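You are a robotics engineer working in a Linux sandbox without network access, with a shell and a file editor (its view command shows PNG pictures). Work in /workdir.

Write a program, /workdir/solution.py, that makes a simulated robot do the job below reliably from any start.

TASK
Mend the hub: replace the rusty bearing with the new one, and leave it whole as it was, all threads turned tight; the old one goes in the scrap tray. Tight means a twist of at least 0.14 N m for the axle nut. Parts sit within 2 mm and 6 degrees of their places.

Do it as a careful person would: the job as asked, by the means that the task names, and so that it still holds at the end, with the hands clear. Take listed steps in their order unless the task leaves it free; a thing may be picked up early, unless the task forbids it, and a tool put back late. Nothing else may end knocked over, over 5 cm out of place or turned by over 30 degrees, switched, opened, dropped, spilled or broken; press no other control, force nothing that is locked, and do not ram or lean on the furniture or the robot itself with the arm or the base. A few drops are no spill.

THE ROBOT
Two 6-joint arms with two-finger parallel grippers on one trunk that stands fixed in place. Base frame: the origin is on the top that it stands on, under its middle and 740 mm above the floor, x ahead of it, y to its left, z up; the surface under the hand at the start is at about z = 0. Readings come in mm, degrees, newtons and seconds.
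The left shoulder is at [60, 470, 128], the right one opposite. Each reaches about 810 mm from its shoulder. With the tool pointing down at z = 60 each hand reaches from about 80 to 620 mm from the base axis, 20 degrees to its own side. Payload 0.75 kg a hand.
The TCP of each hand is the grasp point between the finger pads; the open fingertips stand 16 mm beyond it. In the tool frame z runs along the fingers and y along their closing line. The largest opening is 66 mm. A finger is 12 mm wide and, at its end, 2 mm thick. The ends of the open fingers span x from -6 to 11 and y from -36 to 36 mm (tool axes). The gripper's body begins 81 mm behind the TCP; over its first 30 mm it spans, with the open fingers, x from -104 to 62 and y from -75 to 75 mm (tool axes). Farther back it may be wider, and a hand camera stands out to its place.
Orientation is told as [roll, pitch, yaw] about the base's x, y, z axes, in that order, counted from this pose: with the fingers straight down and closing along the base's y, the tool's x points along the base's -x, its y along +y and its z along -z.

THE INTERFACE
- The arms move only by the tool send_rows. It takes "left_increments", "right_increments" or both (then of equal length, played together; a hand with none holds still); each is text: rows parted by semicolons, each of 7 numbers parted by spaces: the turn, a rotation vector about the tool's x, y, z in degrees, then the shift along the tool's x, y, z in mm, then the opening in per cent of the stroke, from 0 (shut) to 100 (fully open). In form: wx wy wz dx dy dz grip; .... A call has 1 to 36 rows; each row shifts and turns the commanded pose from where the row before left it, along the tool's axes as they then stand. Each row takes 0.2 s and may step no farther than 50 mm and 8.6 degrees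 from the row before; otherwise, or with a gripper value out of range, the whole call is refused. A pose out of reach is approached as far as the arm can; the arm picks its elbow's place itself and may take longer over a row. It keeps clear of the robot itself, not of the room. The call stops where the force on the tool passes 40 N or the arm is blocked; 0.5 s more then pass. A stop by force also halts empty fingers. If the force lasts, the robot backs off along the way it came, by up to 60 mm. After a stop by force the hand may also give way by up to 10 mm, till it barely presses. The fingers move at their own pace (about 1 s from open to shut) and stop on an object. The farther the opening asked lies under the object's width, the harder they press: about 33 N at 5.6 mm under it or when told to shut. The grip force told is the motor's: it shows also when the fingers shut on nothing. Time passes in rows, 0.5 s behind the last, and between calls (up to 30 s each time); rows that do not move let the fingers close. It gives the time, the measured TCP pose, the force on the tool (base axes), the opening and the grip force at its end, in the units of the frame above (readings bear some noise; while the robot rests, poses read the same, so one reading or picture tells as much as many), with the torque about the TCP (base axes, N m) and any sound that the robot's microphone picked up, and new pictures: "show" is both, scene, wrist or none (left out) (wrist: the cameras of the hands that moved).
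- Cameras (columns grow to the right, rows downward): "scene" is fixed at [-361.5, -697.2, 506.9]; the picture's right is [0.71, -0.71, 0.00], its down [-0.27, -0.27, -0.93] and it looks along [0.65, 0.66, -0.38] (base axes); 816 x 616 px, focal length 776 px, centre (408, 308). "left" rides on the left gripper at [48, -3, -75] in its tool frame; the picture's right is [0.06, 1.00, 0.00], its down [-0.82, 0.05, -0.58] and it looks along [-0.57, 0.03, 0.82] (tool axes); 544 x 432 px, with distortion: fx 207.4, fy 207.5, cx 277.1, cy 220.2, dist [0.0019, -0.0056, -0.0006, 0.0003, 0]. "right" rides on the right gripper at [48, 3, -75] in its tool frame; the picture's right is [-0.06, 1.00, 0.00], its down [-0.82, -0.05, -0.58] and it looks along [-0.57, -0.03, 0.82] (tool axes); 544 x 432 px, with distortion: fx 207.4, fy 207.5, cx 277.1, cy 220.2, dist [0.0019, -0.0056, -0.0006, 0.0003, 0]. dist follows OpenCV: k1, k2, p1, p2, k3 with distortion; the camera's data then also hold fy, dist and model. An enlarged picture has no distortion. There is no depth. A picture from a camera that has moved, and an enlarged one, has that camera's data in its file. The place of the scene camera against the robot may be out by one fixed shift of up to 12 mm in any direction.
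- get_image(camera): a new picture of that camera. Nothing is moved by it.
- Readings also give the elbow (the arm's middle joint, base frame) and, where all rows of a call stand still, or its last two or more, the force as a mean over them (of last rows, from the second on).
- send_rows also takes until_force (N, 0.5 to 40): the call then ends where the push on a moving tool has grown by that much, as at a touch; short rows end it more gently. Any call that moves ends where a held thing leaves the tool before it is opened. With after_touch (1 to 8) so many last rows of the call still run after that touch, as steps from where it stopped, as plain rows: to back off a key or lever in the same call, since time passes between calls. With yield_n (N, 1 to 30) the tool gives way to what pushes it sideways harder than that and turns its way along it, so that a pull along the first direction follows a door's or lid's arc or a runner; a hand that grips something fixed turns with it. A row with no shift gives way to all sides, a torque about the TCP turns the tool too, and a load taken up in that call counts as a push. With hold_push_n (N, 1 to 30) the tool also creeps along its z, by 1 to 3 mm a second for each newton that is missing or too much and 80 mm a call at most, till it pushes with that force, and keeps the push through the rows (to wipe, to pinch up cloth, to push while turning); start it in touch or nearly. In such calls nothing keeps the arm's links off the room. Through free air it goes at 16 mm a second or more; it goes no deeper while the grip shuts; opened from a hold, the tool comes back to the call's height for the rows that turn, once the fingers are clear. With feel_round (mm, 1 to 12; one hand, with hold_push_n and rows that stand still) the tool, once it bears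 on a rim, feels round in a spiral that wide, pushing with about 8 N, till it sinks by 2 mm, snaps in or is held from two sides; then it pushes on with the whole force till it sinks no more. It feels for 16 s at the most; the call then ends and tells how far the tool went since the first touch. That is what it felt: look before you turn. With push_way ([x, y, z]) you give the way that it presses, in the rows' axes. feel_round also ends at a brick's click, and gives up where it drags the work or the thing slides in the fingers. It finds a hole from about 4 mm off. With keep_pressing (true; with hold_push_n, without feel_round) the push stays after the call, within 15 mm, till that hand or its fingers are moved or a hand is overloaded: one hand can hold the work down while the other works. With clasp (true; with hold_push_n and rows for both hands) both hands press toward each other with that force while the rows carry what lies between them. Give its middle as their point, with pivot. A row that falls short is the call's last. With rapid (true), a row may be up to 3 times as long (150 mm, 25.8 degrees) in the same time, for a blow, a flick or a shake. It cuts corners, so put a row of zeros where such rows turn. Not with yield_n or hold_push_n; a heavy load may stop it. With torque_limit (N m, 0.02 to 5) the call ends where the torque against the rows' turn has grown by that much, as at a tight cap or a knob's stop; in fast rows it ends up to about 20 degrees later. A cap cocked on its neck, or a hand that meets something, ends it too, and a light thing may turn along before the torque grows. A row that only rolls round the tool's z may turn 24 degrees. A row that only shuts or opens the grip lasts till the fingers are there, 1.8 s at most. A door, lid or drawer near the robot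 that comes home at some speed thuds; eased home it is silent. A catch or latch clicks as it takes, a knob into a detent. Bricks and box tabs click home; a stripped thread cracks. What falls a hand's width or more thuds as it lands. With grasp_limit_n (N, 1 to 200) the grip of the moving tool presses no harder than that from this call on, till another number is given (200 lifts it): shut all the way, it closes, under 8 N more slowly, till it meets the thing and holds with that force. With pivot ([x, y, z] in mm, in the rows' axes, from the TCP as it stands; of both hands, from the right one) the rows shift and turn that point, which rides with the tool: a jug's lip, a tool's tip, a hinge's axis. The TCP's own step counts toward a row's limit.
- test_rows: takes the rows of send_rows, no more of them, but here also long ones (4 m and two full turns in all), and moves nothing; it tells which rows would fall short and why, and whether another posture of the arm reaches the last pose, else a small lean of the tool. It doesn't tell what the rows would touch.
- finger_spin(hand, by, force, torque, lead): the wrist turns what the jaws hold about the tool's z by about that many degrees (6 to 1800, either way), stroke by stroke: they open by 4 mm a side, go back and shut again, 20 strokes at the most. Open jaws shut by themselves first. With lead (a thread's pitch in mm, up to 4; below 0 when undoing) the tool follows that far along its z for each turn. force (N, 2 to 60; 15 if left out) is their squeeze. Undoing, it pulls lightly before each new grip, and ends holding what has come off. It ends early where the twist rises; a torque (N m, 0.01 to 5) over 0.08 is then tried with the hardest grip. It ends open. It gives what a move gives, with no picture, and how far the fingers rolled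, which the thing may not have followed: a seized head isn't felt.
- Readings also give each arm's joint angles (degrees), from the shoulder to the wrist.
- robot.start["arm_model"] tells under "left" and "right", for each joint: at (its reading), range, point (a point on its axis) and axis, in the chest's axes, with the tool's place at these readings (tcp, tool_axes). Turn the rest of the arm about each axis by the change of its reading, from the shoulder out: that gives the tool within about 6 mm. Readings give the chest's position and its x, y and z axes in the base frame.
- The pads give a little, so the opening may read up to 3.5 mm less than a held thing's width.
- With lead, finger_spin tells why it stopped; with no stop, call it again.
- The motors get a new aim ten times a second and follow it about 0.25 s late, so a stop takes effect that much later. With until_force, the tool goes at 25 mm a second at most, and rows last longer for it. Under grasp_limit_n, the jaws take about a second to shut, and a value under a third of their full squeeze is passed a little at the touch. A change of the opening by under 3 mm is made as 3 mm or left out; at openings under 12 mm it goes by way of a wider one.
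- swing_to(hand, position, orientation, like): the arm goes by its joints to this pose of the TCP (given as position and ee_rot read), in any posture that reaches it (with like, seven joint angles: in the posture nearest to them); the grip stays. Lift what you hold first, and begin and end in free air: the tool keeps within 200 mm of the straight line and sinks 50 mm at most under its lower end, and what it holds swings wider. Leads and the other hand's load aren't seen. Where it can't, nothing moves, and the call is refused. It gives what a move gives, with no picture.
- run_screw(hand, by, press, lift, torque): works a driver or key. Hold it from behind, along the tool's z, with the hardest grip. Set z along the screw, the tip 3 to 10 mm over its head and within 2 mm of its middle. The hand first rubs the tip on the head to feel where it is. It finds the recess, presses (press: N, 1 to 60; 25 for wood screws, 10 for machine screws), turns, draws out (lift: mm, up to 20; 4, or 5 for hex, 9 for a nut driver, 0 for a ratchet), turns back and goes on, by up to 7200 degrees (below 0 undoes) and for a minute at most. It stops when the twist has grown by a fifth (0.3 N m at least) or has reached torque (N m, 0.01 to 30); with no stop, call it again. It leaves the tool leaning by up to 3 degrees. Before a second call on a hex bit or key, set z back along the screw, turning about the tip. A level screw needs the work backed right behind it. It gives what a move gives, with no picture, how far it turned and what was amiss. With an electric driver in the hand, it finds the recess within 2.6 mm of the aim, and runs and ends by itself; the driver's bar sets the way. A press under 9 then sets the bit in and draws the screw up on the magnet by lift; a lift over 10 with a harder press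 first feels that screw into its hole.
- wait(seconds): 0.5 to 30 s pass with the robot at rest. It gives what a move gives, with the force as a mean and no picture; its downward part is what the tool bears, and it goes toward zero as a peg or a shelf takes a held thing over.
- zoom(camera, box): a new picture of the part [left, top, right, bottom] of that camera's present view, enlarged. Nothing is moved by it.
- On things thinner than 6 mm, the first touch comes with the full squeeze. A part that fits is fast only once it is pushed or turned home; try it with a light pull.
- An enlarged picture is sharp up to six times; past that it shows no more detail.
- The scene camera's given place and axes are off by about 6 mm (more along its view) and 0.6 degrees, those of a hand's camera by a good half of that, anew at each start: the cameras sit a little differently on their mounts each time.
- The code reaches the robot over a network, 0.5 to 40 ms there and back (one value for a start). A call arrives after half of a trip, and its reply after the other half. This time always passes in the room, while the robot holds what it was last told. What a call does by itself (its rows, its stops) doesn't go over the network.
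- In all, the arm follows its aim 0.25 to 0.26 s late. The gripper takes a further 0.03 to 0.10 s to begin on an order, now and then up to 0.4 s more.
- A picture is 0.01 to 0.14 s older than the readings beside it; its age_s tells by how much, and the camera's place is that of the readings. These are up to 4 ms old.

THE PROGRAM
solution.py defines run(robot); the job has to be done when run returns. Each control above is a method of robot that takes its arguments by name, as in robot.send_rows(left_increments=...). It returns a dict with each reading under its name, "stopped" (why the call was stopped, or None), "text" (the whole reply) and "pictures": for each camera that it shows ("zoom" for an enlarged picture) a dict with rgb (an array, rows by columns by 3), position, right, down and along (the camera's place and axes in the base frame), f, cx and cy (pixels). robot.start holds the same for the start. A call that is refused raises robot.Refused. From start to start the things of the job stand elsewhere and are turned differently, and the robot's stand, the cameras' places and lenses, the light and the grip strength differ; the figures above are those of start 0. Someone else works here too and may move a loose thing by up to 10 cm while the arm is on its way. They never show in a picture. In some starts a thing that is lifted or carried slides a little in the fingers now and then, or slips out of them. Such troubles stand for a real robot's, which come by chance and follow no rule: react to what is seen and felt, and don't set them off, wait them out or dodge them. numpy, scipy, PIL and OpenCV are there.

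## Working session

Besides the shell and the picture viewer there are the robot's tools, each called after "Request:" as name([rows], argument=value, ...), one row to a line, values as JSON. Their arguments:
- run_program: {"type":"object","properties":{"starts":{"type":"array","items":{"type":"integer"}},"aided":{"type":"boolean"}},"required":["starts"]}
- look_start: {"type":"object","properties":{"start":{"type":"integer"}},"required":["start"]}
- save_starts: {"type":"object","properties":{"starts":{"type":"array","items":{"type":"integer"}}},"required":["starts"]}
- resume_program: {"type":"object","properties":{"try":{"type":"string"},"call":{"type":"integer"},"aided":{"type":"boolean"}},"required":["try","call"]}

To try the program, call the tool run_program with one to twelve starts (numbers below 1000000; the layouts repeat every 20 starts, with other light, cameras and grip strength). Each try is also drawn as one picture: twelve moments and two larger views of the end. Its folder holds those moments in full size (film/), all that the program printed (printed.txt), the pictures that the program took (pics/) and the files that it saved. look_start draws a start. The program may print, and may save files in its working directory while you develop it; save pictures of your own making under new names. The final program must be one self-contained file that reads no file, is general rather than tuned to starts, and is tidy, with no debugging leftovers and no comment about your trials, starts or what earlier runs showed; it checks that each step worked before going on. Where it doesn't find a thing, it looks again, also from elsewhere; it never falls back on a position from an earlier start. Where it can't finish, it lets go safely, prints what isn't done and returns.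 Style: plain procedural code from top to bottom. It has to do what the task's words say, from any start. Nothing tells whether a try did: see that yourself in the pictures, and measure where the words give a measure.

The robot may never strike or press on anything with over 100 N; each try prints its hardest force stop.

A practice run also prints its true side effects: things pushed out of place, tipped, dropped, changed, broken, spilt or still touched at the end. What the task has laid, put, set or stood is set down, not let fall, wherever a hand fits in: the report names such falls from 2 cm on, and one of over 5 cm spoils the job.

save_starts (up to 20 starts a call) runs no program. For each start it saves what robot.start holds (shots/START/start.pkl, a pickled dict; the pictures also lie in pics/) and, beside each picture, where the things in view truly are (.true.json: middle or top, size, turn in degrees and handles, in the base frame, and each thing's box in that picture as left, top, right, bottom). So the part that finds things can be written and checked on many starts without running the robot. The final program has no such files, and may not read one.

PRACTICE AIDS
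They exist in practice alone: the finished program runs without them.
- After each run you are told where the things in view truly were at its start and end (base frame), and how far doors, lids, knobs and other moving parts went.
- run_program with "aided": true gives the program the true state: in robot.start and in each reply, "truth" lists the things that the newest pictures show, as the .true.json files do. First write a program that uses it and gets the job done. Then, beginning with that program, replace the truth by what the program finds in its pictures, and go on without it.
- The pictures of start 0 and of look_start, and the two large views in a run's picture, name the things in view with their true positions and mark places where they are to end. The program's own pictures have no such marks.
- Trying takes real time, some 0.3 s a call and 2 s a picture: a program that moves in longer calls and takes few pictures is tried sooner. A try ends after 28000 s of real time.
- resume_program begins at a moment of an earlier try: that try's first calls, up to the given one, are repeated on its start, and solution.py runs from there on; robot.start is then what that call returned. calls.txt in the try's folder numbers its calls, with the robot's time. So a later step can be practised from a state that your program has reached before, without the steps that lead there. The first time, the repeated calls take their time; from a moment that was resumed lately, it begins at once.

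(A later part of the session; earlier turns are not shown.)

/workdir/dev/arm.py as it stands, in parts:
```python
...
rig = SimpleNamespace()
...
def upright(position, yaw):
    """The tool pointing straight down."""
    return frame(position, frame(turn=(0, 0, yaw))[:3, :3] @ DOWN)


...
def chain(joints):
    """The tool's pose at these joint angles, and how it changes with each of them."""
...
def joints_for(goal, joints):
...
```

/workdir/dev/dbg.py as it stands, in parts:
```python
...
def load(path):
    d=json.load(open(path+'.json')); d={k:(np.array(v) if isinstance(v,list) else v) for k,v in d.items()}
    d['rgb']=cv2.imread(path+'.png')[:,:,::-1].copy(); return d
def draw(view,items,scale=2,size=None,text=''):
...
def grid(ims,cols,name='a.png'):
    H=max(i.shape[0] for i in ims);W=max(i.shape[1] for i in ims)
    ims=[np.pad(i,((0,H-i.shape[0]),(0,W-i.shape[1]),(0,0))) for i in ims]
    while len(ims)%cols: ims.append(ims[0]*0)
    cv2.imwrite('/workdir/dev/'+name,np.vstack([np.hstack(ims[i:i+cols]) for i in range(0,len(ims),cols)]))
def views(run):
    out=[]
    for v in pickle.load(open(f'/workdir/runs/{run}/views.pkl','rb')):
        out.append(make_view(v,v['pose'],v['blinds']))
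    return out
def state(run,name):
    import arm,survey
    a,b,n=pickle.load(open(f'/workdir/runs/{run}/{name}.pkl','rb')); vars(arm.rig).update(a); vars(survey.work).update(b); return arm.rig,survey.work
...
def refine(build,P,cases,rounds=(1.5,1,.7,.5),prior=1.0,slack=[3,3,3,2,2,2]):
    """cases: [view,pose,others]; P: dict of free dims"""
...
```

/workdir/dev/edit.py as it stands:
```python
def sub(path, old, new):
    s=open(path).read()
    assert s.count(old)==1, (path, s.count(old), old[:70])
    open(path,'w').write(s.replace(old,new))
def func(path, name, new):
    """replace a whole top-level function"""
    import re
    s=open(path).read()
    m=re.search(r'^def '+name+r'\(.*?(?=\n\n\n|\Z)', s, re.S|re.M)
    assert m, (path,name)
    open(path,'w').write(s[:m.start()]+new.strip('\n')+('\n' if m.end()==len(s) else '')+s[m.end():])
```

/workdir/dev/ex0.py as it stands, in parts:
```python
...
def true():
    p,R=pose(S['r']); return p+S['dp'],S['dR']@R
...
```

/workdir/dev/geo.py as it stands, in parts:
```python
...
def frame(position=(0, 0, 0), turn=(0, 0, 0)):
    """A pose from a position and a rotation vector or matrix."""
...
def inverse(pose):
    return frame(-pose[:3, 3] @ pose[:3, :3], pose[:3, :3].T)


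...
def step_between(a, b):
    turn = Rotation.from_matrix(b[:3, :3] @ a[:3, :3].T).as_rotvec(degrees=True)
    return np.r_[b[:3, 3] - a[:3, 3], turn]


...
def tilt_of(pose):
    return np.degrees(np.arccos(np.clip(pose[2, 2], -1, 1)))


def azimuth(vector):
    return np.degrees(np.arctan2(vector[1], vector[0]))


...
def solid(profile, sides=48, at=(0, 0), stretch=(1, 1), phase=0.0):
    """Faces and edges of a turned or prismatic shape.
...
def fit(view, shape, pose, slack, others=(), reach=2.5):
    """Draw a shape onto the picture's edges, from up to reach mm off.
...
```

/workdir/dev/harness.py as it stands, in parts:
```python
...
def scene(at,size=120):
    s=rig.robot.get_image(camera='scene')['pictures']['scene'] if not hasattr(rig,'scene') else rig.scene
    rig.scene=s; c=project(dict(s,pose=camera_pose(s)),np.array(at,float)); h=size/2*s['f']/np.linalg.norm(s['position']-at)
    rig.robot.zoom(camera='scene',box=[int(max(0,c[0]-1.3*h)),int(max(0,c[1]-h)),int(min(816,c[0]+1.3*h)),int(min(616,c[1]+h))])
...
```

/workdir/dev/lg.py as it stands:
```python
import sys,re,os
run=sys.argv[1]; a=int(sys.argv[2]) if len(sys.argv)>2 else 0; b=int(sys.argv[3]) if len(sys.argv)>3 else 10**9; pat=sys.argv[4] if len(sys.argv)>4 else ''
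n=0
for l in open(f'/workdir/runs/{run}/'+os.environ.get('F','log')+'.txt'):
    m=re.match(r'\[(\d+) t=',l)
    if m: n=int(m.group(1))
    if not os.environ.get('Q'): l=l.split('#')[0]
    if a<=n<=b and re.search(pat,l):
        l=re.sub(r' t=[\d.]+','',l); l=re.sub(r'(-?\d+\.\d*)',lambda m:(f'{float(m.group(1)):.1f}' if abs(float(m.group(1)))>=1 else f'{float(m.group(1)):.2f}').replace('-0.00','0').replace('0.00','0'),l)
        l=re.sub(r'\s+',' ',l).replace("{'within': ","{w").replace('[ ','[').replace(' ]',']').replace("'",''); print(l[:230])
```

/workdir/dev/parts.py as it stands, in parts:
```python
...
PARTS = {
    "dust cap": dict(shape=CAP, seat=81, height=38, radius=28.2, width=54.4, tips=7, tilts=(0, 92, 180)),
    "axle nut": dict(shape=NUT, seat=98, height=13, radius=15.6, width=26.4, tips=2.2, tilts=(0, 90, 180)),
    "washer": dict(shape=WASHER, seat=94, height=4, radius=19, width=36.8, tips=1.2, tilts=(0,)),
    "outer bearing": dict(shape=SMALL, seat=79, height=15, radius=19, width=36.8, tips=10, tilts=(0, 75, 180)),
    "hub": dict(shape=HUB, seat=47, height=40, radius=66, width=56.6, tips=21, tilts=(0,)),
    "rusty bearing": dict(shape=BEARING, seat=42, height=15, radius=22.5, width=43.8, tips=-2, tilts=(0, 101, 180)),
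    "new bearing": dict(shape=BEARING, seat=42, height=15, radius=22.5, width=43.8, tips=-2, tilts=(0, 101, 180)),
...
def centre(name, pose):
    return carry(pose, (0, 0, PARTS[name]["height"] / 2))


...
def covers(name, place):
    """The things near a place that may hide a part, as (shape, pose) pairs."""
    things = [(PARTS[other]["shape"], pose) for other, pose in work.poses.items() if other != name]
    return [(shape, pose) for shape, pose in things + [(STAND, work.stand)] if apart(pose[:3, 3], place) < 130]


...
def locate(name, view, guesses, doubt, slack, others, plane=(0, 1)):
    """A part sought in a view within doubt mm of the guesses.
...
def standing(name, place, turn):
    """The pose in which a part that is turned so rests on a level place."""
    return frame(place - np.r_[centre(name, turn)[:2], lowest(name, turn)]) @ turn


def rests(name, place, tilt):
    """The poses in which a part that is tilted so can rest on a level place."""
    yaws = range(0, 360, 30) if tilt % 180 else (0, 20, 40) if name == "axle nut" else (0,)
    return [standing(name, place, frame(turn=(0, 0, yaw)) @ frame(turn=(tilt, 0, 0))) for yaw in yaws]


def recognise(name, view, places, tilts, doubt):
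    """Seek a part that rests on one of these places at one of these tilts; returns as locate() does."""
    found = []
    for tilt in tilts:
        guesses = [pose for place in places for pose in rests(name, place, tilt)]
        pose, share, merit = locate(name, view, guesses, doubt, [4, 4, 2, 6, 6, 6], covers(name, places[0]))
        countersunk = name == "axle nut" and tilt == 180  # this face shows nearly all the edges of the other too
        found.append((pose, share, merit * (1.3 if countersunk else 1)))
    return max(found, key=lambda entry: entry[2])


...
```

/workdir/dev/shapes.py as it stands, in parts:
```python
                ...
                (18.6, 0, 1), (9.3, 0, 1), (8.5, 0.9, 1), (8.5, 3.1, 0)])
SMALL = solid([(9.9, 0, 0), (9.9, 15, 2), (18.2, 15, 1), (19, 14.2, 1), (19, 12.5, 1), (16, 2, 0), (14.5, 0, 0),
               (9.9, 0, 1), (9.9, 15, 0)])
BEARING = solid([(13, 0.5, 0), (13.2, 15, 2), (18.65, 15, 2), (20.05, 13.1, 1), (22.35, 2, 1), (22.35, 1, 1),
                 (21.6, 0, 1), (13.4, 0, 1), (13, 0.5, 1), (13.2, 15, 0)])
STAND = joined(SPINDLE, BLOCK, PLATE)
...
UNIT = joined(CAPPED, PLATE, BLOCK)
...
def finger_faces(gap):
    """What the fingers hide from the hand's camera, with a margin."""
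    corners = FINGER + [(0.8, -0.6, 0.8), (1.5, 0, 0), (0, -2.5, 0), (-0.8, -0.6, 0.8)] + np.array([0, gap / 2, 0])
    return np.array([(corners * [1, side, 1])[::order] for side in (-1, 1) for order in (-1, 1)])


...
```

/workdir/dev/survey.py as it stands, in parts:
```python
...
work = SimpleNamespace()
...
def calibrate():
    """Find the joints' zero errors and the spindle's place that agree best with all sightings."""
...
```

View /workdir/dev/a.png

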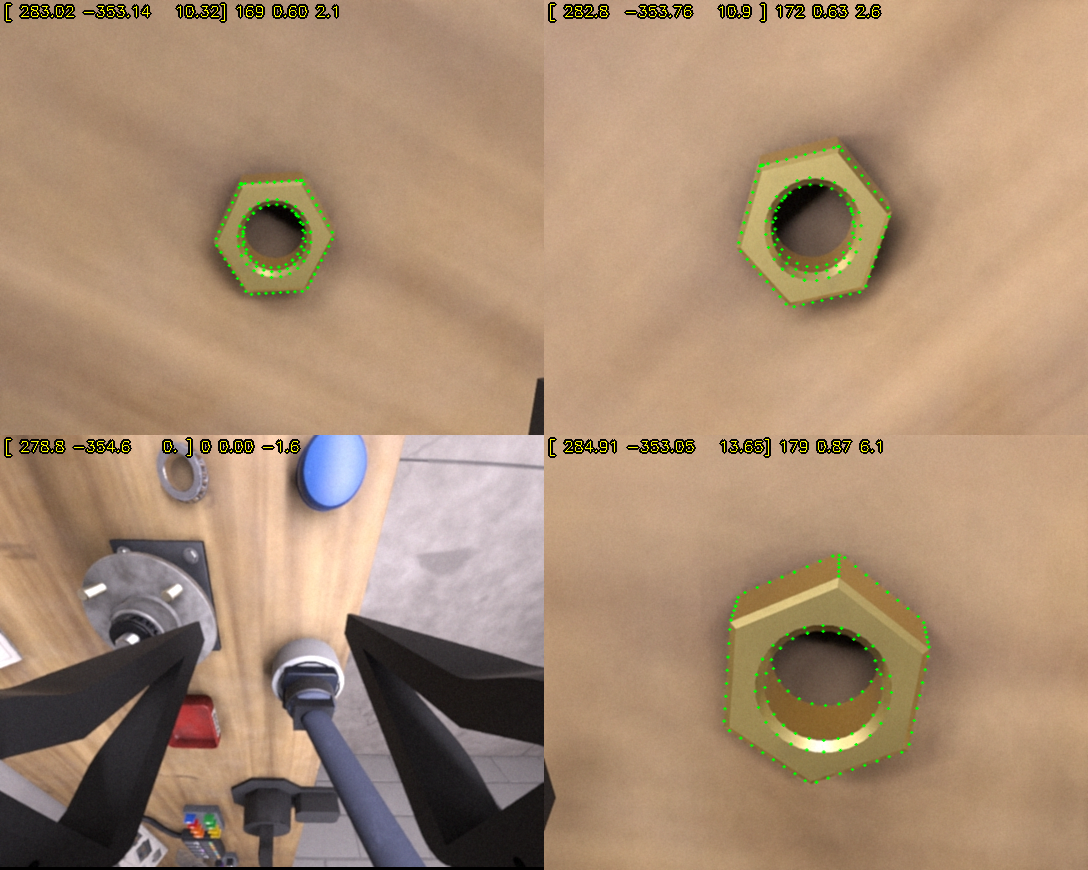

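```bash
cd /workdir/dev && python - <<'EOF'
from edit import *
sub('parts.py','range(0, 360, 30) if tilt % 180','range(0, 360, 10) if tilt % 180')
sub('parts.py','doubt, [4, 4, 2, 6, 6, 6], covers(name, places[0]))','doubt, [4, 4, 1, 0.4, 0.4, 6], covers(name, places[0]))')
EOF
python lg.py 027_start240 105 150 'view|locate \(dust' | sed 's/(dust.*->//' | cut -c1-100 | tr '\n' ' '; cat > c8.py <<'EOF'
from dbg import *
from job import *
def build(P):
    return solid([(0, P['h'], 0), (P['r0'], P['h'], 2), (P['r1'], P['h1'], 1), (P['r2'], P['h2'], 0), (P['r3'], P['h3'], 1), (P['r3'], P['h4'], 1), (P['r3']-P['h4'],0,1), (0, 0, 0)])
P=dict(h=38,r0=24.1,r1=27,h1=32.8,r2=27,h2=4.7,r3=28.2,h3=4.2,h4=0.6)
cases=[]
for run,k,place in (('027_start247',26,(310.2,-437.4)),('027_start239',26,(314.2,-303.8)),('027_start240',26,(289.7,-351.3)),('027_start240',27,(289.7,-351.3)),('027_start240',28,(289.7,-351.3)),('027_start240',29,(289.7,-351.3))):
    A=views(run); state(run,'s0'); work.poses.pop('dust cap',None)
    p,s,m=recognise('dust cap',A[k],[np.r_[place,0]],(91,),25); print(s,m,centre('dust cap',p),tilt_of(p))
    cases.append([A[k],p,()])
P=refine(build,P,cases,rounds=(2,1.5,1,.7,.5),slack=[3,3,3,1,1,3])
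for c in cases: print(centre('dust cap',c[1]),tilt_of(c[1]))
grid([draw(c[0],[(build(P),c[1])],scale=1.3,size=420) for c in cases],3)
EOF
python c8.py
```

```text
[106] view 25  [108] view 26  [108] locate  ([294.2 -355.7 2.1 -3.0 -1.4 -3.7], 0.21, -3.7)  [108] locate  ([305.2 -362.6 24.5 48.9 -29.8 -121.4], 0.52, 1.0)  [108] locate  ([299.3 -347.9 38.0 1.0 -0.46 -1.7], 0.11, -3.9)  [110] view 27  [110] locate  ([304.7 -363.2 24.1 -48.8 30.1 -121.6], 0.48, 0.43)  [112] view 28  [117] view 29  [117] locate  ([302.1 -360.7 24.3 -49.1 29.4 -120.9], 0.51, 0.70)  [127] view 30  [127] locate  ([301.7 -361.8 24.7 -49.4 29.1 -120.5], 0.45, 0)  [142] view 31  [142] locate  ([22.0 0.20 6.0 57.3 0.38 90.4], 0.65, 2.6)  [142] locate (dust cap, {}, ([19.6 0.71 9.8 57.3 0.16 90.2], [19.6 0.71 9.8 56.3 0.16 89.9], [19.6 0 0.5142857142857142 0.7606388292556642 [ 307.18 -437.73   27.53] 91.16040757018901
0.3680555555555556 -0.9833333333333332 [ 309.41 -307.19   29.83] 90.57832050144505
0.4928571428571429 0.5070925528371101 [ 287.3  -352.97   29.92] 91.11711279961503
0.582010582010582 1.8148454537960028 [ 288.15 -352.6    29.82] 90.27522030428489
0.0 -1.5588457268119895 [ 289.7  -351.3    27.94] 91.0
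0.6217948717948718 2.145717260988168 [ 287.42 -351.97   27.37] 90.40943965161226
q=0.47 h=37.27 r0=24.39 r1=27.18 h1=32.18 r2=27.15 h2=4.70 r3=28.63 h3=2.78 h4=0.91
q=0.55 h=36.98 r0=24.42 r1=27.34 h1=32.00 r2=27.25 h2=4.70 r3=28.75 h3=2.39 h4=0.41
q=0.57 h=36.89 r0=24.43 r1=27.41 h1=31.94 r2=27.30 h2=4.70 r3=28.85 h3=2.26 h4=0.21
q=0.57 h=36.90 r0=24.44 r1=27.46 h1=31.91 r2=27.34 h2=4.70 r3=28.91 h3=2.19 h4=0.17
q=0.57 h=36.93 r0=24.46 r1=27.48 h1=31.92 r2=27.36 h2=4.70 r3=28.94 h3=2.22 h4=0.17
   sd h=0.27 r0=0.18 r1=0.19 h1=0.36 r2=0.19 h2=1.00 r3=0.22 h3=0.46 h4=0.32
[ 308.25 -438.19   24.45] 93.30504850949883
[ 310.23 -306.94   28.19] 91.85933935040654
[ 288.36 -353.09   27.63] 93.18860265036737
[ 287.4 -352.3   27.7] 90.32285408717222
[ 289.7  -351.3    27.94] 91.0
[ 287.27 -351.89   28.23] 90.78534094199958
```

View /workdir/dev/a.png

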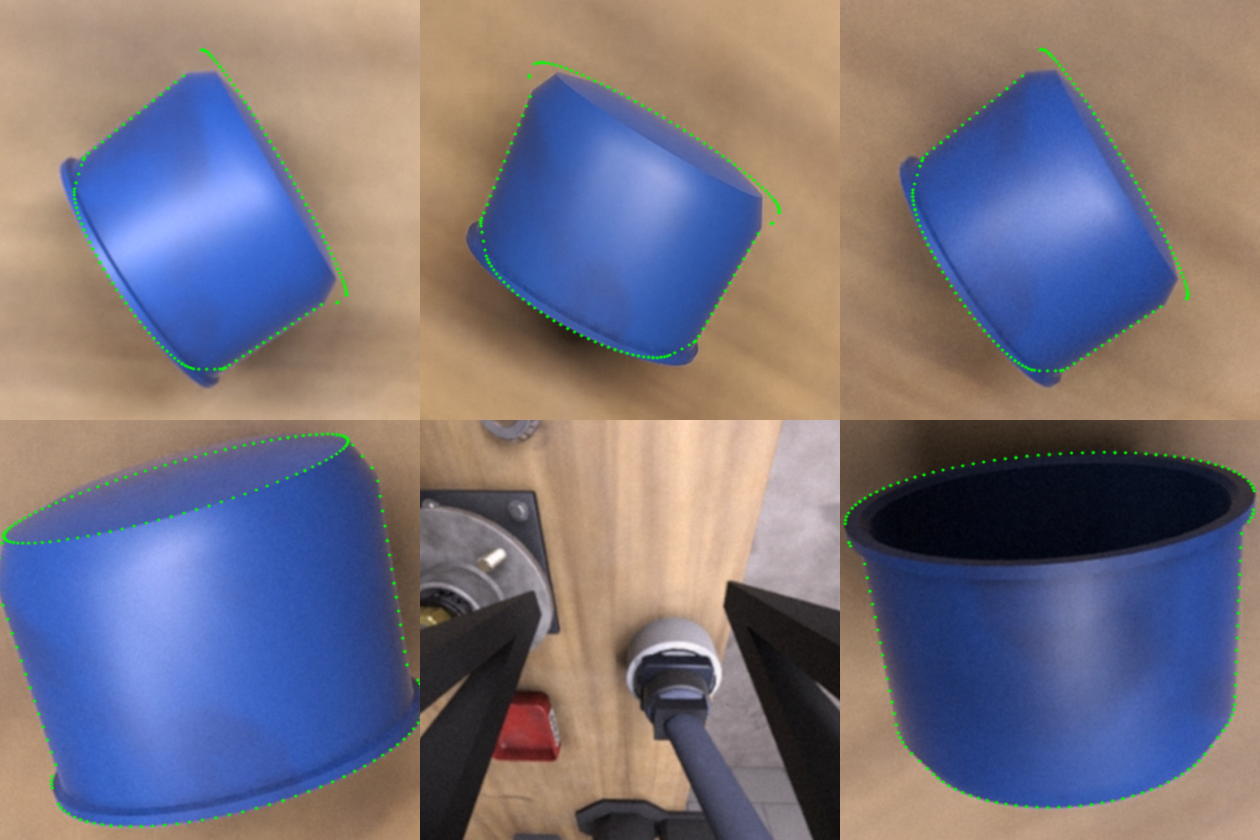

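```bash
cd /workdir/dev && cat > c8.py <<'EOF'
from dbg import *
from job import *
import re
def build(P):
    return solid([(0, P['h'], 0), (P['r0'], P['h'], 2), (P['r1'], P['h1'], 1), (P['r1'], P['h2'], 1), (P['r3']-P['c'], P['h2'], 1), (P['r3'], P['h2']-P['c'], 1),(P['r3'], P['h4']+P['c'], 1), (P['r3']-P['c'],P['h4'],1), (P['ri'],P['h4'],2),(P['ri'],34,0),(0, 34, 0)])
P=dict(h=38,r0=24.3,r1=27.4,h1=33,h2=3,r3=29.2,c=0.5,h4=0,ri=25.5)
cases=[]
for run,k,c,yaw in (('027_start247',26,(308.2,-438.2),-144.6),('027_start239',26,(310.2,-306.9),-87.3),('027_start240',26,(288.3,-353),-121.4),('027_start240',27,(287.4,-352.3),-121.4),('027_start240',29,(287.3,-351.9),-121.4)):
    A=views(run); S=build(P); PARTS['dust cap']['shape']=S
    g=[standing('dust cap',np.r_[c,0],frame(turn=(0,0,yaw+d))@frame(turn=(91,0,0))) for d in (-6,-3,0,3,6)]
    p,s,m=locate('dust cap',A[k],g,5,[4,4,1,1,1,6],()); print(s,m,centre('dust cap',p),tilt_of(p))
    cases.append([A[k],p,()])
for run in ('025_start222','025_start215','025_start217'):
  A=views(run); last=None
  for l in open(f'/workdir/runs/{run}/log.txt'):
        m=re.search(r'view (\d+)',l)
        if m: last=int(m.group(1))
        m=re.search(r'locate \(dust cap.*-> \(\[([^\]]*)\], ([\d.]+)',l)
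        if m and '(0, 2)' not in l:
            p=np.array(m.group(1).split(),float)
            if abs(p[2])<4 and float(m.group(2))>0.5: cases.append([A[last],frame(p[:3]),()]); print(last,m.group(2))
P=refine(build,P,cases,rounds=(2,1.5,1,.7,.5,.5),slack=[3,3,3,1,1,3])
for c in cases: print(centre('dust cap',c[1]),tilt_of(c[1]),fit(c[0],build(P),c[1],[1]*6,reach=1)[1])
grid([draw(c[0],[(build(P),c[1])],scale=1.1,size=400) for c in cases[:8]],4)
EOF
python c8.py
```

```text
0.556390977443609 1.2269606068766294 [ 308.23 -438.43   27.5 ] 91.40638471340304
0.5721925133689839 1.6709574891304928 [ 309.78 -306.94   27.88] 91.10954549217601
0.5413533834586466 1.0535386129718054 [ 286.33 -351.85   27.54] 91.44899631209222
0.6117021276595744 2.2171478707679966 [ 288.27 -352.86   27.72] 90.10392262874724
0.6156716417910447 2.712161664709975 [ 287.5  -352.     27.37] 90.1674202372356
25 0.93
76 0.94
77 0.90
25 0.86
76 0.85
77 0.91
25 0.90
80 0.87
81 0.93
q=0.76 h=37.94 r0=24.51 r1=27.63 h1=32.38 h2=3.17 r3=29.07 c=0.78 h4=0.16 ri=26.03
q=0.83 h=37.96 r0=24.56 r1=27.66 h1=32.31 h2=3.24 r3=29.08 c=0.79 h4=0.31 ri=26.42
q=0.84 h=37.92 r0=24.58 r1=27.66 h1=32.40 h2=3.25 r3=29.11 c=0.79 h4=0.39 ri=26.63
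q=0.85 h=37.88 r0=24.58 r1=27.65 h1=32.47 h2=3.26 r3=29.11 c=0.80 h4=0.42 ri=26.71
q=0.86 h=37.84 r0=24.58 r1=27.64 h1=32.52 h2=3.26 r3=29.11 c=0.79 h4=0.44 ri=26.77
q=0.85 h=37.82 r0=24.57 r1=27.63 h1=32.52 h2=3.26 r3=29.10 c=0.79 h4=0.46 ri=26.80
   sd h=0.43 r0=0.13 r1=0.14 h1=0.43 h2=0.48 r3=0.15 c=0.16 h4=0.48 ri=0.19
[ 308.57 -438.2    23.7 ] 91.6654366477559 0.918918918918919
[ 309.84 -306.83   26.72] 91.45512543152479 0.7621621621621621
[ 287.01 -351.87   25.69] 90.3512593764746 0.43478260869565216
[ 288.29 -352.86   26.62] 90.2839636190715 0.8074866310160428
[ 287.59 -352.04   27.37] 87.21420982715007 0.5035971223021583
[ 234.12 -234.29   16.69] 0.2541407171894434 0.944954128440367
[ 233.42 -231.68   16.69] 0.3076644967323625 0.9594594594594594
[ 234.07 -231.39   17.1 ] 0.3701939935486488 0.9494949494949495
[ 322.46 -199.24   16.83] 0.08004818175450906 0.9351851851851852
[ 322.57 -198.77   15.8 ] 0.08305598525985888 0.9013452914798207
[ 322.81 -199.09   17.21] 0.017949594266266897 0.9696969696969697
[ 212.31 -282.56   17.23] 0.8221107142448479 0.9457013574660633
[ 213.62 -282.5    16.75] 0.14856852156294484 0.9330357142857143
[ 214.08 -282.61   18.05] 0.07733298908234496 0.9432989690721649
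```

View /workdir/dev/a.png

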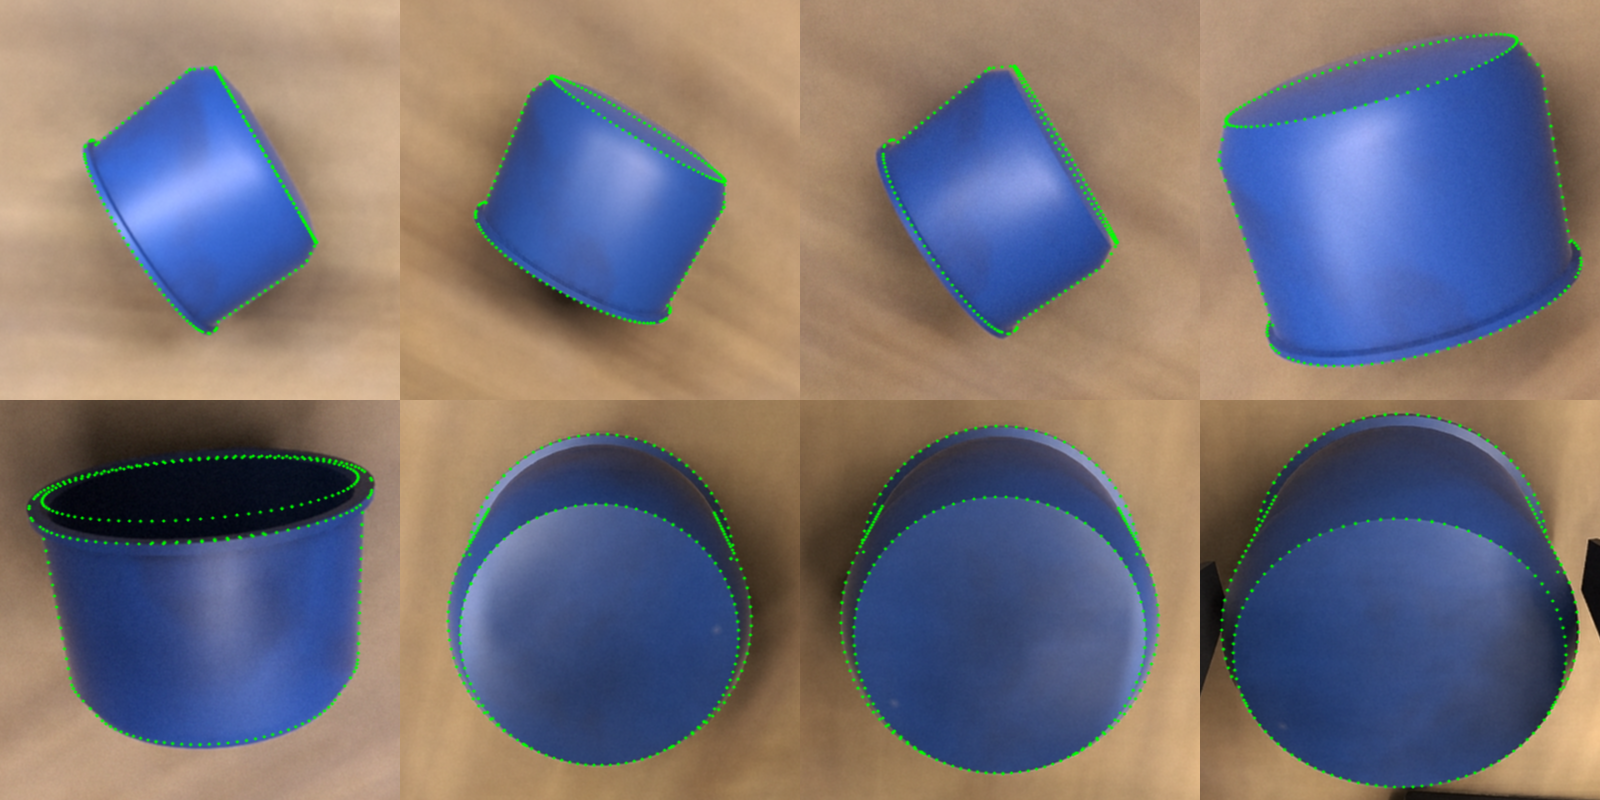

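```bash
cd /workdir/dev && python - <<'EOF'
import json,glob
t=json.load(open(glob.glob('/workdir/shots/0/pics/*scene.true.json')[0])); t=t if isinstance(t,list) else t.get('things',t)
for x in t:
    if x['name'] in('dust cap','new bearing','trailer hub'): print({k:v for k,v in x.items() if k!='box'})
import pickle
V=pickle.load(open('/workdir/runs/027_start240/views.pkl','rb'))
for k,v in V[100]['truth'].items(): print(k,v.get('size'))
EOF
grep -n "CAP" *.py | grep -v "^c[0-9]\|^v[0-9]\|old\|^t[0-9]\|ex0\|lib0"
```

```text
{'name': 'new bearing', 'centre': [134.0, -224.0, 8.0], 'size': [45.0, 45.0, 15.0], 'yaw': 44.0, 'tilt': 0, 'foot_top_z': [0.0, 15.0]}
{'name': 'trailer hub', 'centre': [175.0, -100.0, 67.0], 'size': [132.0, 132.0, 40.0], 'yaw': -90.0, 'tilt': 0, 'foot_top_z': [47.0, 87.0]}
{'name': 'dust cap', 'centre': [175.0, -100.0, 100.0], 'size': [56.0, 56.0, 38.0], 'yaw': -90.0, 'tilt': 0, 'foot_top_z': [81.0, 119.0]}
new bearing [45.0, 45.0, 15.0]
trailer hub [132.0, 132.0, 40.0]
dust cap [56.0, 56.0, 38.0]
fuse holder [170.0, 106.0, 20.0]
leaflet [420.0, 193.0, 265.0]
pushrod [8.0, 8.0, 72.0]
scrap tray [130.0, 100.0, 28.0]
rocker arm [24.0, 76.0, 15.0]
pushrod holder [244.0, 56.0, 32.0]
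small bearing [38.0, 38.0, 15.0]
thrust washer [38.0, 38.0, 4.0]
axle nut [27.0, 31.0, 13.0]
parts.py:8:    "dust cap": dict(shape=CAP, seat=81, height=38, radius=28.2, width=54.4, tips=7, tilts=(0, 92, 180)),
shapes.py:14:CAP = solid([(0, 38, 0), (24.1, 38, 2), (27, 32.8, 1), (27, 4.7, 0), (28.2, 4.2, 1), (28.2, 0, 1), (0, 0, 0)])
shapes.py:24:CAPPED = joined(moved(HUB, frame((0, 0, 47))), moved(CAP, frame((0, 0, 81))))
shapes.py:25:UNIT = joined(CAPPED, PLATE, BLOCK)
survey.py:31:    for _, pose in best_shifts(view, CAPPED, guess, doubt, count=3):
survey.py:32:        pose = fit(view, CAPPED, pose, [8, 8, 8, 3, 3, 1], reach=2 + doubt / 5)[0]
```

```bash
cd /workdir/dev && cat > c8.py <<'EOF'
from dbg import *
from job import *
import re
def build(P):
    return solid([(0, P['d'], 0),(16, (P['d']*0.6+0.4*P['h']), 1), (P['r0'], P['h'], 2), (P['r1'], P['h1'], 1), (P['r1'], P['h2'], 1), (P['r3']-.6, P['h2'], 1), (P['r3'], P['h2']-.6, 1),(P['r3'], P['h4']+.6, 1), (P['r3']-.6,P['h4'],1), (P['ri'],P['h4'],2),(P['ri'],34,0),(0, 34, 0)])
P=dict(d=38.2,h=37.5,r0=24.2,r1=27.2,h1=32.3,h2=3,r3=28.7,h4=0,ri=25.5)
cases=[]
for run,k,c,yaw in (('027_start247',26,(308.2,-438.2),-144.6),('027_start239',26,(310.2,-306.9),-87.3),('027_start240',26,(288.3,-353),-121.4),('027_start240',27,(287.4,-352.3),-121.4),('027_start240',29,(287.3,-351.9),-121.4),('027_start240',30,(287.3,-351.9),-121.4)):
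    A=views(run); S=build(P); PARTS['dust cap']['shape']=S
    g=[standing('dust cap',np.r_[c,0],frame(turn=(0,0,yaw+d))@frame(turn=(91,0,0))) for d in (-6,-4,-2,0,2,4,6)]
    p,s,m=locate('dust cap',A[k],g,5,[4,4,1,1,1,6],()); print(s,m,centre('dust cap',p),tilt_of(p))
    cases.append([A[k],p,()])
for run in ('025_start222','025_start215','025_start217'):
  A=views(run); last=None
  for l in open(f'/workdir/runs/{run}/log.txt'):
        m=re.search(r'view (\d+)',l)
        if m: last=int(m.group(1))
        m=re.search(r'locate \(dust cap.*-> \(\[([^\]]*)\], ([\d.]+)',l)
        if m and '(0, 2)' not in l:
            p=np.array(m.group(1).split(),float)
            if abs(p[2])<4 and float(m.group(2))>0.5: cases.append([A[last],frame(p[:3]),()])
for reach in (2,1.5,1,1,.7,.7,.5):
    for k,c in enumerate(cases):
        if k>=6: c[1][2,3]=0
        else: c[1][2,3]+=27.7-centre('dust cap',c[1])[2]
    P=refine(build,P,cases,rounds=(reach,),slack=[3,3,.3,1,1,3])
for c in cases: print(centre('dust cap',c[1]),round(tilt_of(c[1])),round(fit(c[0],build(P),c[1],[1]*6,reach=1)[1],2))
grid([draw(c[0],[(build(P),c[1])],scale=1.1,size=400) for c in cases[:8]],4)
EOF
python c8.py | grep -v sd
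```

```text
0.7443609022556391 3.39473553068693 [ 307.94 -438.09   25.35] 91.65379893290668
0.6344086021505376 2.5149980226162083 [ 309.18 -307.05   28.65] 91.12001137093
0.6445783132530121 2.5069661980314555 [ 287.92 -352.95   27.03] 91.11131890210997
0.6595744680851063 2.873540332508522 [ 287.74 -352.5    28.47] 90.07554727524258
0.6977611940298507 4.0560255526293325 [ 287.7  -352.21   28.71] 90.21707367180262
0.6259541984732825 2.848067511422144 [ 288.01 -351.83   29.09] 90.53821102570363
q=0.78 d=37.08 h=37.16 r0=24.30 r1=27.38 h1=31.56 h2=2.74 r3=28.73 h4=0.01 ri=25.81
q=0.80 d=37.08 h=36.93 r0=24.35 r1=27.42 h1=31.32 h2=2.47 r3=28.80 h4=-0.18 ri=26.05
q=0.80 d=37.08 h=36.76 r0=24.37 r1=27.43 h1=31.36 h2=2.38 r3=28.87 h4=-0.30 ri=26.20
q=0.83 d=36.65 h=36.69 r0=24.39 r1=27.43 h1=31.43 h2=2.34 r3=28.88 h4=-0.38 ri=26.27
q=0.83 d=36.65 h=36.60 r0=24.40 r1=27.44 h1=31.45 h2=2.28 r3=28.89 h4=-0.47 ri=26.28
q=0.83 d=36.65 h=36.54 r0=24.42 r1=27.45 h1=31.40 h2=2.19 r3=28.91 h4=-0.53 ri=26.29
q=0.83 d=36.65 h=36.48 r0=24.43 r1=27.46 h1=31.36 h2=2.14 r3=28.93 h4=-0.56 ri=26.30
[ 307.47 -437.4    27.27] 92 0.88
[ 308.43 -307.     27.9 ] 91 0.78
[ 287.24 -352.44   27.57] 91 0.75
[ 287.1  -352.04   27.81] 90 0.82
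[ 287.09 -351.77   28.13] 87 0.56
[ 287.51 -351.48   27.98] 85 0.47
[ 234.01 -233.96   18.79] 0 0.97
[ 233.45 -232.01   18.8 ] 0 0.98
[ 234.1  -231.71   18.83] 0 0.94
[ 322.14 -199.12   18.88] 0 0.96
[ 322.17 -198.74   18.13] 0 0.92
[ 322.49 -199.06   18.93] 0 0.97
[ 212.52 -282.75   19.22] 1 0.95
[ 213.4  -282.73   18.86] 0 0.97
[ 213.89 -282.81   19.71] 0 0.95
```

View /workdir/dev/a.png

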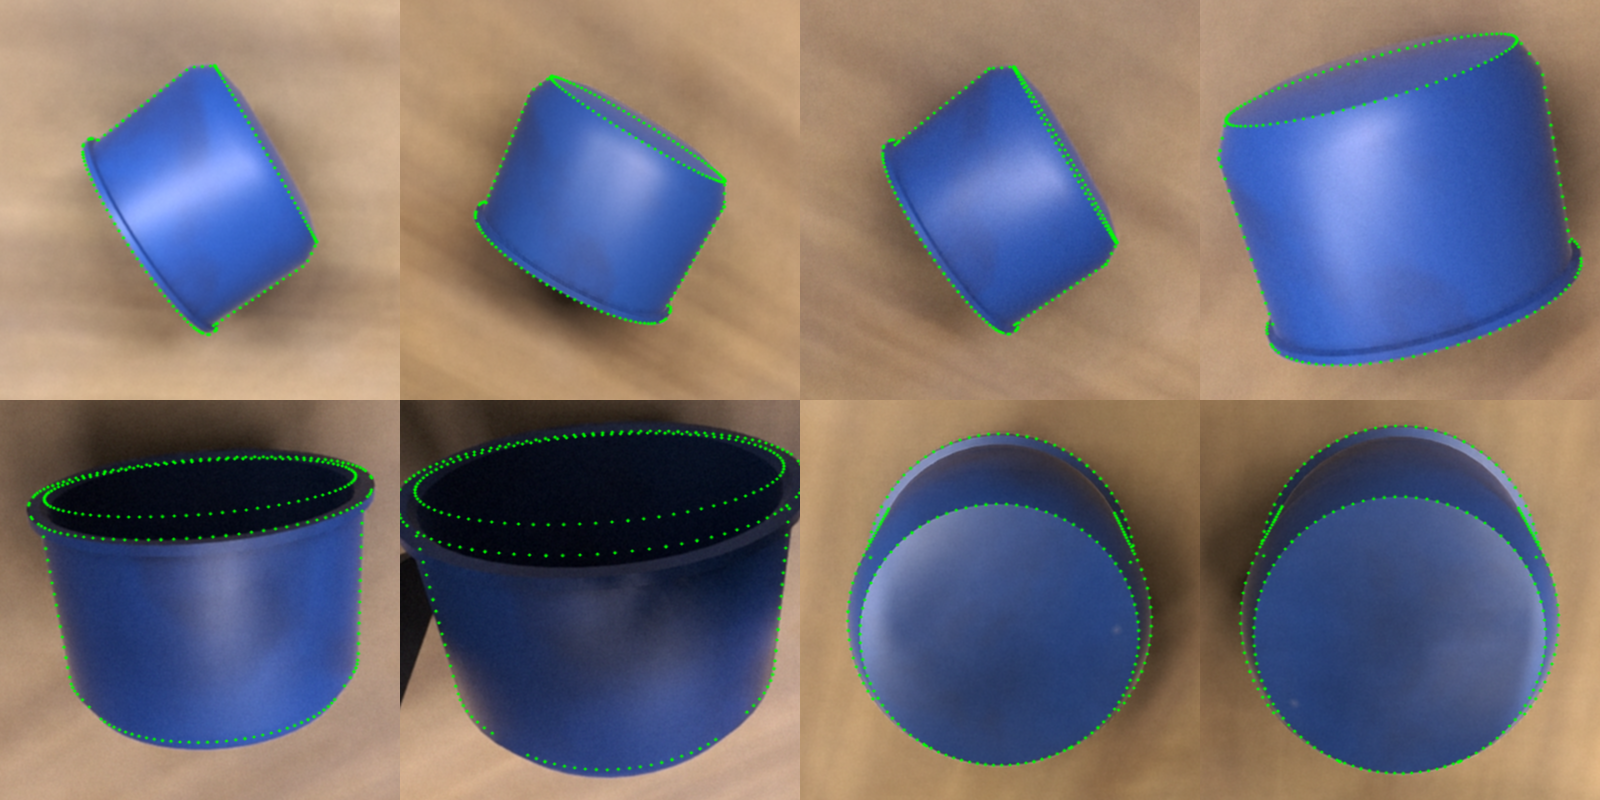

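```bash
cd /workdir/dev && python - <<'EOF'
from edit import *
sub('shapes.py','CAP = solid([(0, 38, 0), (24.1, 38, 2), (27, 32.8, 1), (27, 4.7, 0), (28.2, 4.2, 1), (28.2, 0, 1), (0, 0, 0)])',
'''CAP = solid([(0, 38, 0), (24.35, 36.9, 2), (27.4, 31.8, 1), (27.4, 2.6, 1), (28.2, 2.6, 1), (28.8, 2, 1),
             (28.8, 0.5, 1), (28.2, 0, 1), (25.6, 0, 2), (25.6, 34, 0), (0, 34, 0)])''')
sub('parts.py','radius=28.2, width=54.4, tips=7, tilts=(0, 92, 180)','radius=28.8, width=54.4, tips=7, tilts=(0, 91, 180)')
EOF
cat > v12.py <<'EOF'
from dbg import *
from job import *
import survey as S, re
for run in ('025_start222','025_start215','025_start217','025_start223','025_start229','025_start218'):
    A=views(run); state(run,'s0'); old=rig.zero.copy(); st=work.stand.copy(); sight=work.sightings; work.sightings=[]; sh=[]
    for j,seen in sight:
        v=[v for v in A[:20] if np.allclose(v['joints'],j) and 'dist' not in v][-1]
        p=v['pose']@seen
        p,s,n=fit(v,UNIT,p,[8,8,8,3,3,4],reach=1.5); sh.append(s)
        work.sightings.append((j,inverse(v['pose'])@p))
    calibrate()
    q1=joints_for(upright(np.r_[st[:2,3],120],110),np.array([70,0,60,0,80,0.])); q2=joints_for(upright((230,-280,16),50),np.array([50,0,60,0,80,0.]))
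    d=lambda q: step_between(chain(q+old)[0],chain(q+rig.zero)[0])
    lo=[float(re.search(r'-> (\S+)',l).group(1)) for l in open(f'/workdir/runs/{run}/log.txt') if 'lower_on' in l and '->' in l]
    print(run,np.round(np.mean(sh),2),d(q1),d(q2)[:3],work.stand[:2,3]-st[:2,3],lo)
EOF
python v12.py
cat > c9.py <<'EOF'
from dbg import *
from job import *
A=views('027_start240'); state('027_start240','s6'); work.poses.pop('new bearing',None)
for t in (101,105,108):
    p,s,m=recognise('new bearing',A[142],[np.r_[208.9,-317.1,0]],(t,),25); print(t,s,m,centre('new bearing',p),tilt_of(p),azimuth(p[:,2]))
grid([draw(A[142],[(BEARING,p)],scale=3,size=600),draw(A[118],[(BEARING,recognise('new bearing',A[118],[np.r_[180,-288,0]],(180,),8)[0])],scale=1.6,size=600)],2)
EOF
python c9.py
```

```text
025_start222 0.67 [-0.16  0.07 -0.2   0.21 -0.01  0.03] [-0.22 -0.04 -0.21] [-0.12  0.63] [-3.14, -0.69, -2.48, 0.09, 0.34, 0.41]
025_start215 0.67 [-0.31  0.02 -0.    0.25 -0.01  0.03] [-0.29  0.03  0.  ] [-0.26  0.72] [-6.98, -0.22, -1.7, 0.18, 0.53, -0.38]
025_start217 0.68 [-0.09 -0.06 -0.07  0.18 -0.03 -0.01] [-0.18 -0.16 -0.12] [-0.07  0.45] [-0.33, 0.49, -1.21, 0.58, 1.17, 0.77]
025_start223 0.65 [-0.52 -0.61 -0.02  0.25 -0.02  0.03] [-0.66 -0.44  0.15] [-0.53  0.05] [-0.44, 1.03, 0.16, 1.23, 1.65, 1.79, 1.82, 1.77, 1.74, 1.71, 1.95, 1.83, 1.77, 1.52]
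025_start229 0.64 [-0.25 -0.31 -0.08  0.16 -0.   -0.  ] [-0.44 -0.35 -0.15] [-0.23  0.14] [-4.3, 0.09, -0.15, -1.62, 0.7, 1.22]
025_start218 0.66 [-0.18  0.02 -0.    0.19 -0.01 -0.01] [-0.21 -0.03 -0.07] [-0.17  0.65] [-7.39, -0.17, -1.57, -3.97, 0.06, 0.63]
101 0.47560975609756095 0.23190620475717746 [ 206.09 -318.64   20.31] 101.11240393020444 -40.462641672994934
105 0.6296296296296297 1.6166666666666667 [ 205.73 -318.36   20.71] 105.30386727640142 -39.349297330878585
108 0.6341463414634146 1.6675160437301828 [ 205.2  -318.15   21.49] 108.01187651148686 -39.07959850366884
```

View /workdir/dev/a.png

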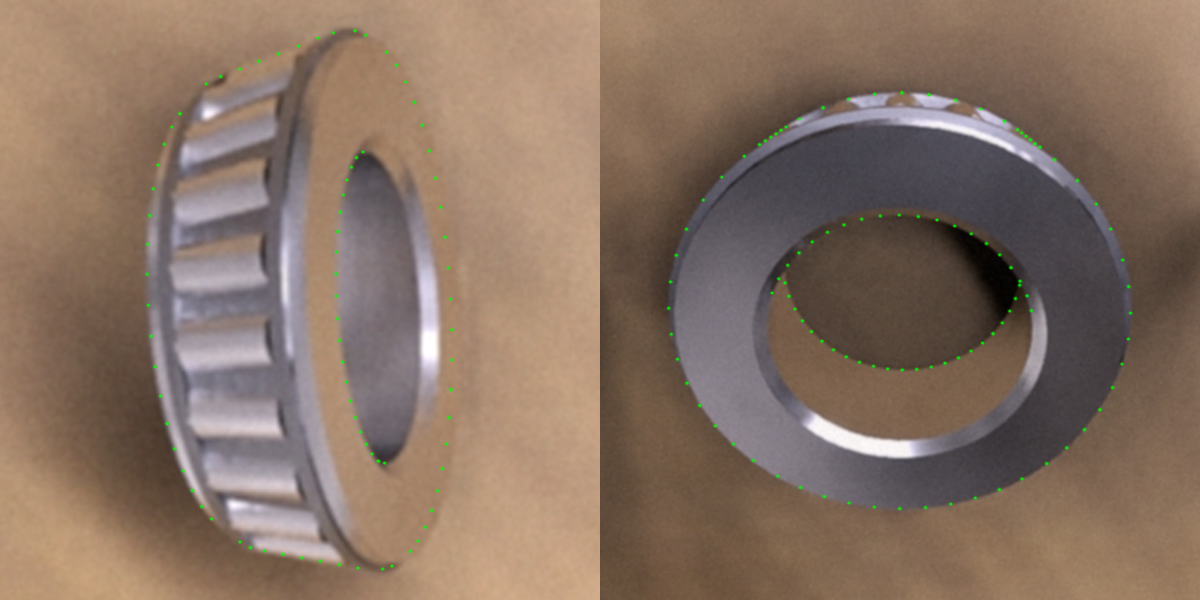

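```bash
cd /workdir/dev && F=steps python lg.py 027_start246 19 21 | cut -c1-120; F=steps python lg.py 027_start240 583 588 | cut -c1-150;  python lg.py 027_start240 580 588 move | cut -c1-150; F=steps python lg.py 027_start240 402 411 | cut -c1-150; python - <<'EOF'
from edit import *
sub('shapes.py','''SMALL = solid([(9.9, 0, 0), (9.9, 15, 2), (18.2, 15, 1), (19, 14.2, 1), (19, 12.5, 1), (16, 2, 0), (14.5, 0, 0),
               (9.9, 0, 1), (9.9, 15, 0)])
BEARING = solid([(13, 0.5, 0), (13.2, 15, 2), (18.65, 15, 2), (20.05, 13.1, 1), (22.35, 2, 1), (22.35, 1, 1),
                 (21.6, 0, 1), (13.4, 0, 1), (13, 0.5, 1), (13.2, 15, 0)])''',
'''SMALL = solid([(9.9, 0, 0), (9.9, 15, 2), (18.2, 15, 1), (19, 14.2, 1), (19, 12.8, 1), (16.6, 1.9, 1), (15.2, 0, 2),
               (9.9, 0, 2), (9.9, 15, 0)])
BEARING = solid([(13, 1.2, 0), (13.2, 15, 2), (18.65, 15, 2), (20.05, 13.1, 1), (22.35, 2, 1), (22.35, 1, 1),
                 (21.6, 0, 1), (14.2, 0, 2), (13, 1.2, 2), (13.2, 15, 0)])''')
s=open('parts.py').read().replace('(0, 101, 180)','(0, 108, 180)').replace('(0, 75, 180)','(0, 72, 180)'); open('parts.py','w').write(s)
EOF
cat > v13.py <<'EOF'
from dbg import *
from job import *
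import re
for name in ('outer bearing','new bearing','dust cap'):
 out=[]
 for run in ('025_start222','025_start215','025_start217','025_start223'):
  A=views(run); last=None; state(run,'s5')
  for l in open(f'/workdir/runs/{run}/log.txt'):
        m=re.search(r'view (\d+)',l)
        if m: last=int(m.group(1))
        m=re.search(r'locate \('+name+r'.*-> \(\[([^\]]*)\], ([\d.]+)',l)
        if m and float(m.group(2))>0.5:
            p=np.array(m.group(1).split(),float); v=A[last]
            if '(0, 2)' in l:
                v=dict(v,pose=v['mount'],blinds=finger_faces(v['gap'])); g=frame(p[:3],(180,0,0))
                q,s,_=locate(name,v,[g],3,[2,1,1.5,2,3,3],(),(0,2))
            elif abs(p[2])<4: q,s,_=locate(name,v,[frame(p[:3])],3,[3,3,.4,.8,.8,3],())
            else: continue
            out.append((float(m.group(2)),s,*(q[:3,3]-p[:3]),'(0, 2)' in l))
 out=np.array(out)
 for h in (0,1): print(name,h,out[out[:,-1]==h].mean(0)[:5],out[out[:,-1]==h].std(0)[:5])
EOF
python v13.py
```

```text
[19] 6 [295.7 -135.3 199.5 0.51 0.14 -124.0] gap 66.1 F [-5.0, -7.9, -3.1] Tz 0.12 /new b 69 -329 8 t0 y136 
[20] 8 [225.5 23.5 237.9 0.10 -0.10 -108.1] gap 66.1 F [-1.8, -8.1, -1.6] Tz -0.05 /new b 69 -329 8 t0 y136 
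[583] 1 [352.3 -120.9 25.5 -0.13 2.7 -100.3] gap 36.0 F [0, -1.6, 0.90] Tz 0.02 /small 342 -115 8 t2 y-83 
[584] 1 [352.6 -120.2 25.1 -0.27 2.5 -100.3] gap 66.0 F [3.1, 3.0, 0.30] Tz 0.05 /small 343 -115 8 t0 y-83 
[585] 5 [352.8 -114.6 25.8 5.2 29.6 -100.0] gap 66.0 F [-9.0, -14.0, 0.30] Tz -0.07 /small 343 -115 8 t0 y-83 
[586] 1 [354.5 -113.9 28.0 5.2 29.9 -99.9] gap 66.0 F [-10.6, -14.1, 1.3] Tz -0.07 /small 343 -115 8 t0 y-83 
[587] 1 [354.9 -112.7 28.5 5.3 30.0 -100.0] gap 0 F [-3.6, -4.3, 1.7] Tz -0.02 /small 352 -196 8 t0 y36 
[588] 1 [354.7 -112.8 29.4 5.3 30.1 -100.0] gap 0 F [-9.1, -13.5, -0.20] Tz 0.02 /small 352 -196 8 t0 y36 
[586] move ([353.7 -114.5 27.7 5.2 29.9 -99.9]) {w1.5} -> 1 | tool [354.5 -113.9 28.0 5.2 29.9 -99.9] gap 66.0 F [-10.6, -14.1, 1.3] 
[402] 1 [283.4 -356.1 18.2 -0.15 0.18 57.8] gap 66.0 F [0.30, -1.9, 9.5] Tz 0.14 /axle 279 -345 7 t180 y-30 
[404] 1 [283.3 -355.9 18.0 -0.01 -0.01 58.0] gap 65.4 F [-3.8, -5.1, 17.3] Tz 0.08 /axle 279 -345 7 t180 y-30 
[405] 1 [283.4 -356.0 18.0 -0.09 0.04 58.0] gap 66.0 F [0.50, -5.7, 27.7] Tz 0.36 /axle 279 -345 7 t180 y-30 
[406] 1 [283.4 -356.0 18.0 -0.28 -0.08 58.0] gap 66.0 F [-2.0, -6.7, 29.8] Tz 0.62 /axle 279 -345 7 t180 y-30 
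[407] 1 [283.3 -356.0 18.0 -0.28 -0.08 58.0] gap 65.7 F [1.2, -7.3, 31.7] Tz 0.68 /axle 279 -345 7 t180 y-30 
[408] 1 [283.2 -356.0 17.9 -0.33 -0.16 58.0] gap 65.7 F [-1.5, -7.1, 35.6] Tz 0.66 /axle 279 -345 7 t180 y-30 
[409] 1 [283.2 -356.0 17.9 -0.34 -0.17 57.9] gap 65.7 F [-1.1, -9.2, 37.3] Tz 0.78 /axle 279 -345 7 t180 y-30 
[410] 1 [283.3 -356.1 18.3 -0.39 -0.02 57.8] gap 66.0 F [-0.80, -2.0, 3.7] Tz 0.10 /axle 279 -345 7 t180 y-30 
[411] 1 [283.3 -356.1 18.0 -0.39 -0.03 57.8] gap 66.0 F [-8.2, -10.6, 28.3] Tz 0.34 /axle 279 -345 7 t180 y-30 
outer bearing 0 [ 0.75  0.75 -0.13 -0.25  0.25] [0.06 0.04 0.16 0.2  0.15]
outer bearing 1 [ 0.79  0.75  0.54  0.01 -0.66] [0.04 0.06 0.46 0.1  0.54]
new bearing 0 [ 0.73  0.7  -0.07 -0.16  0.11] [0.06 0.05 0.2  0.17 0.19]
new bearing 1 [0.78 0.73 0.19 0.03 0.01] [0.04 0.04 0.21 0.05 0.23]
dust cap 0 [ 0.9   0.94  0.32  0.12 -0.14] [0.03 0.02 0.41 0.47 0.29]
dust cap 1 [ 0.9   0.94 -0.67 -0.06 -0.34] [0.04 0.02 0.03 0.03 0.03]
```

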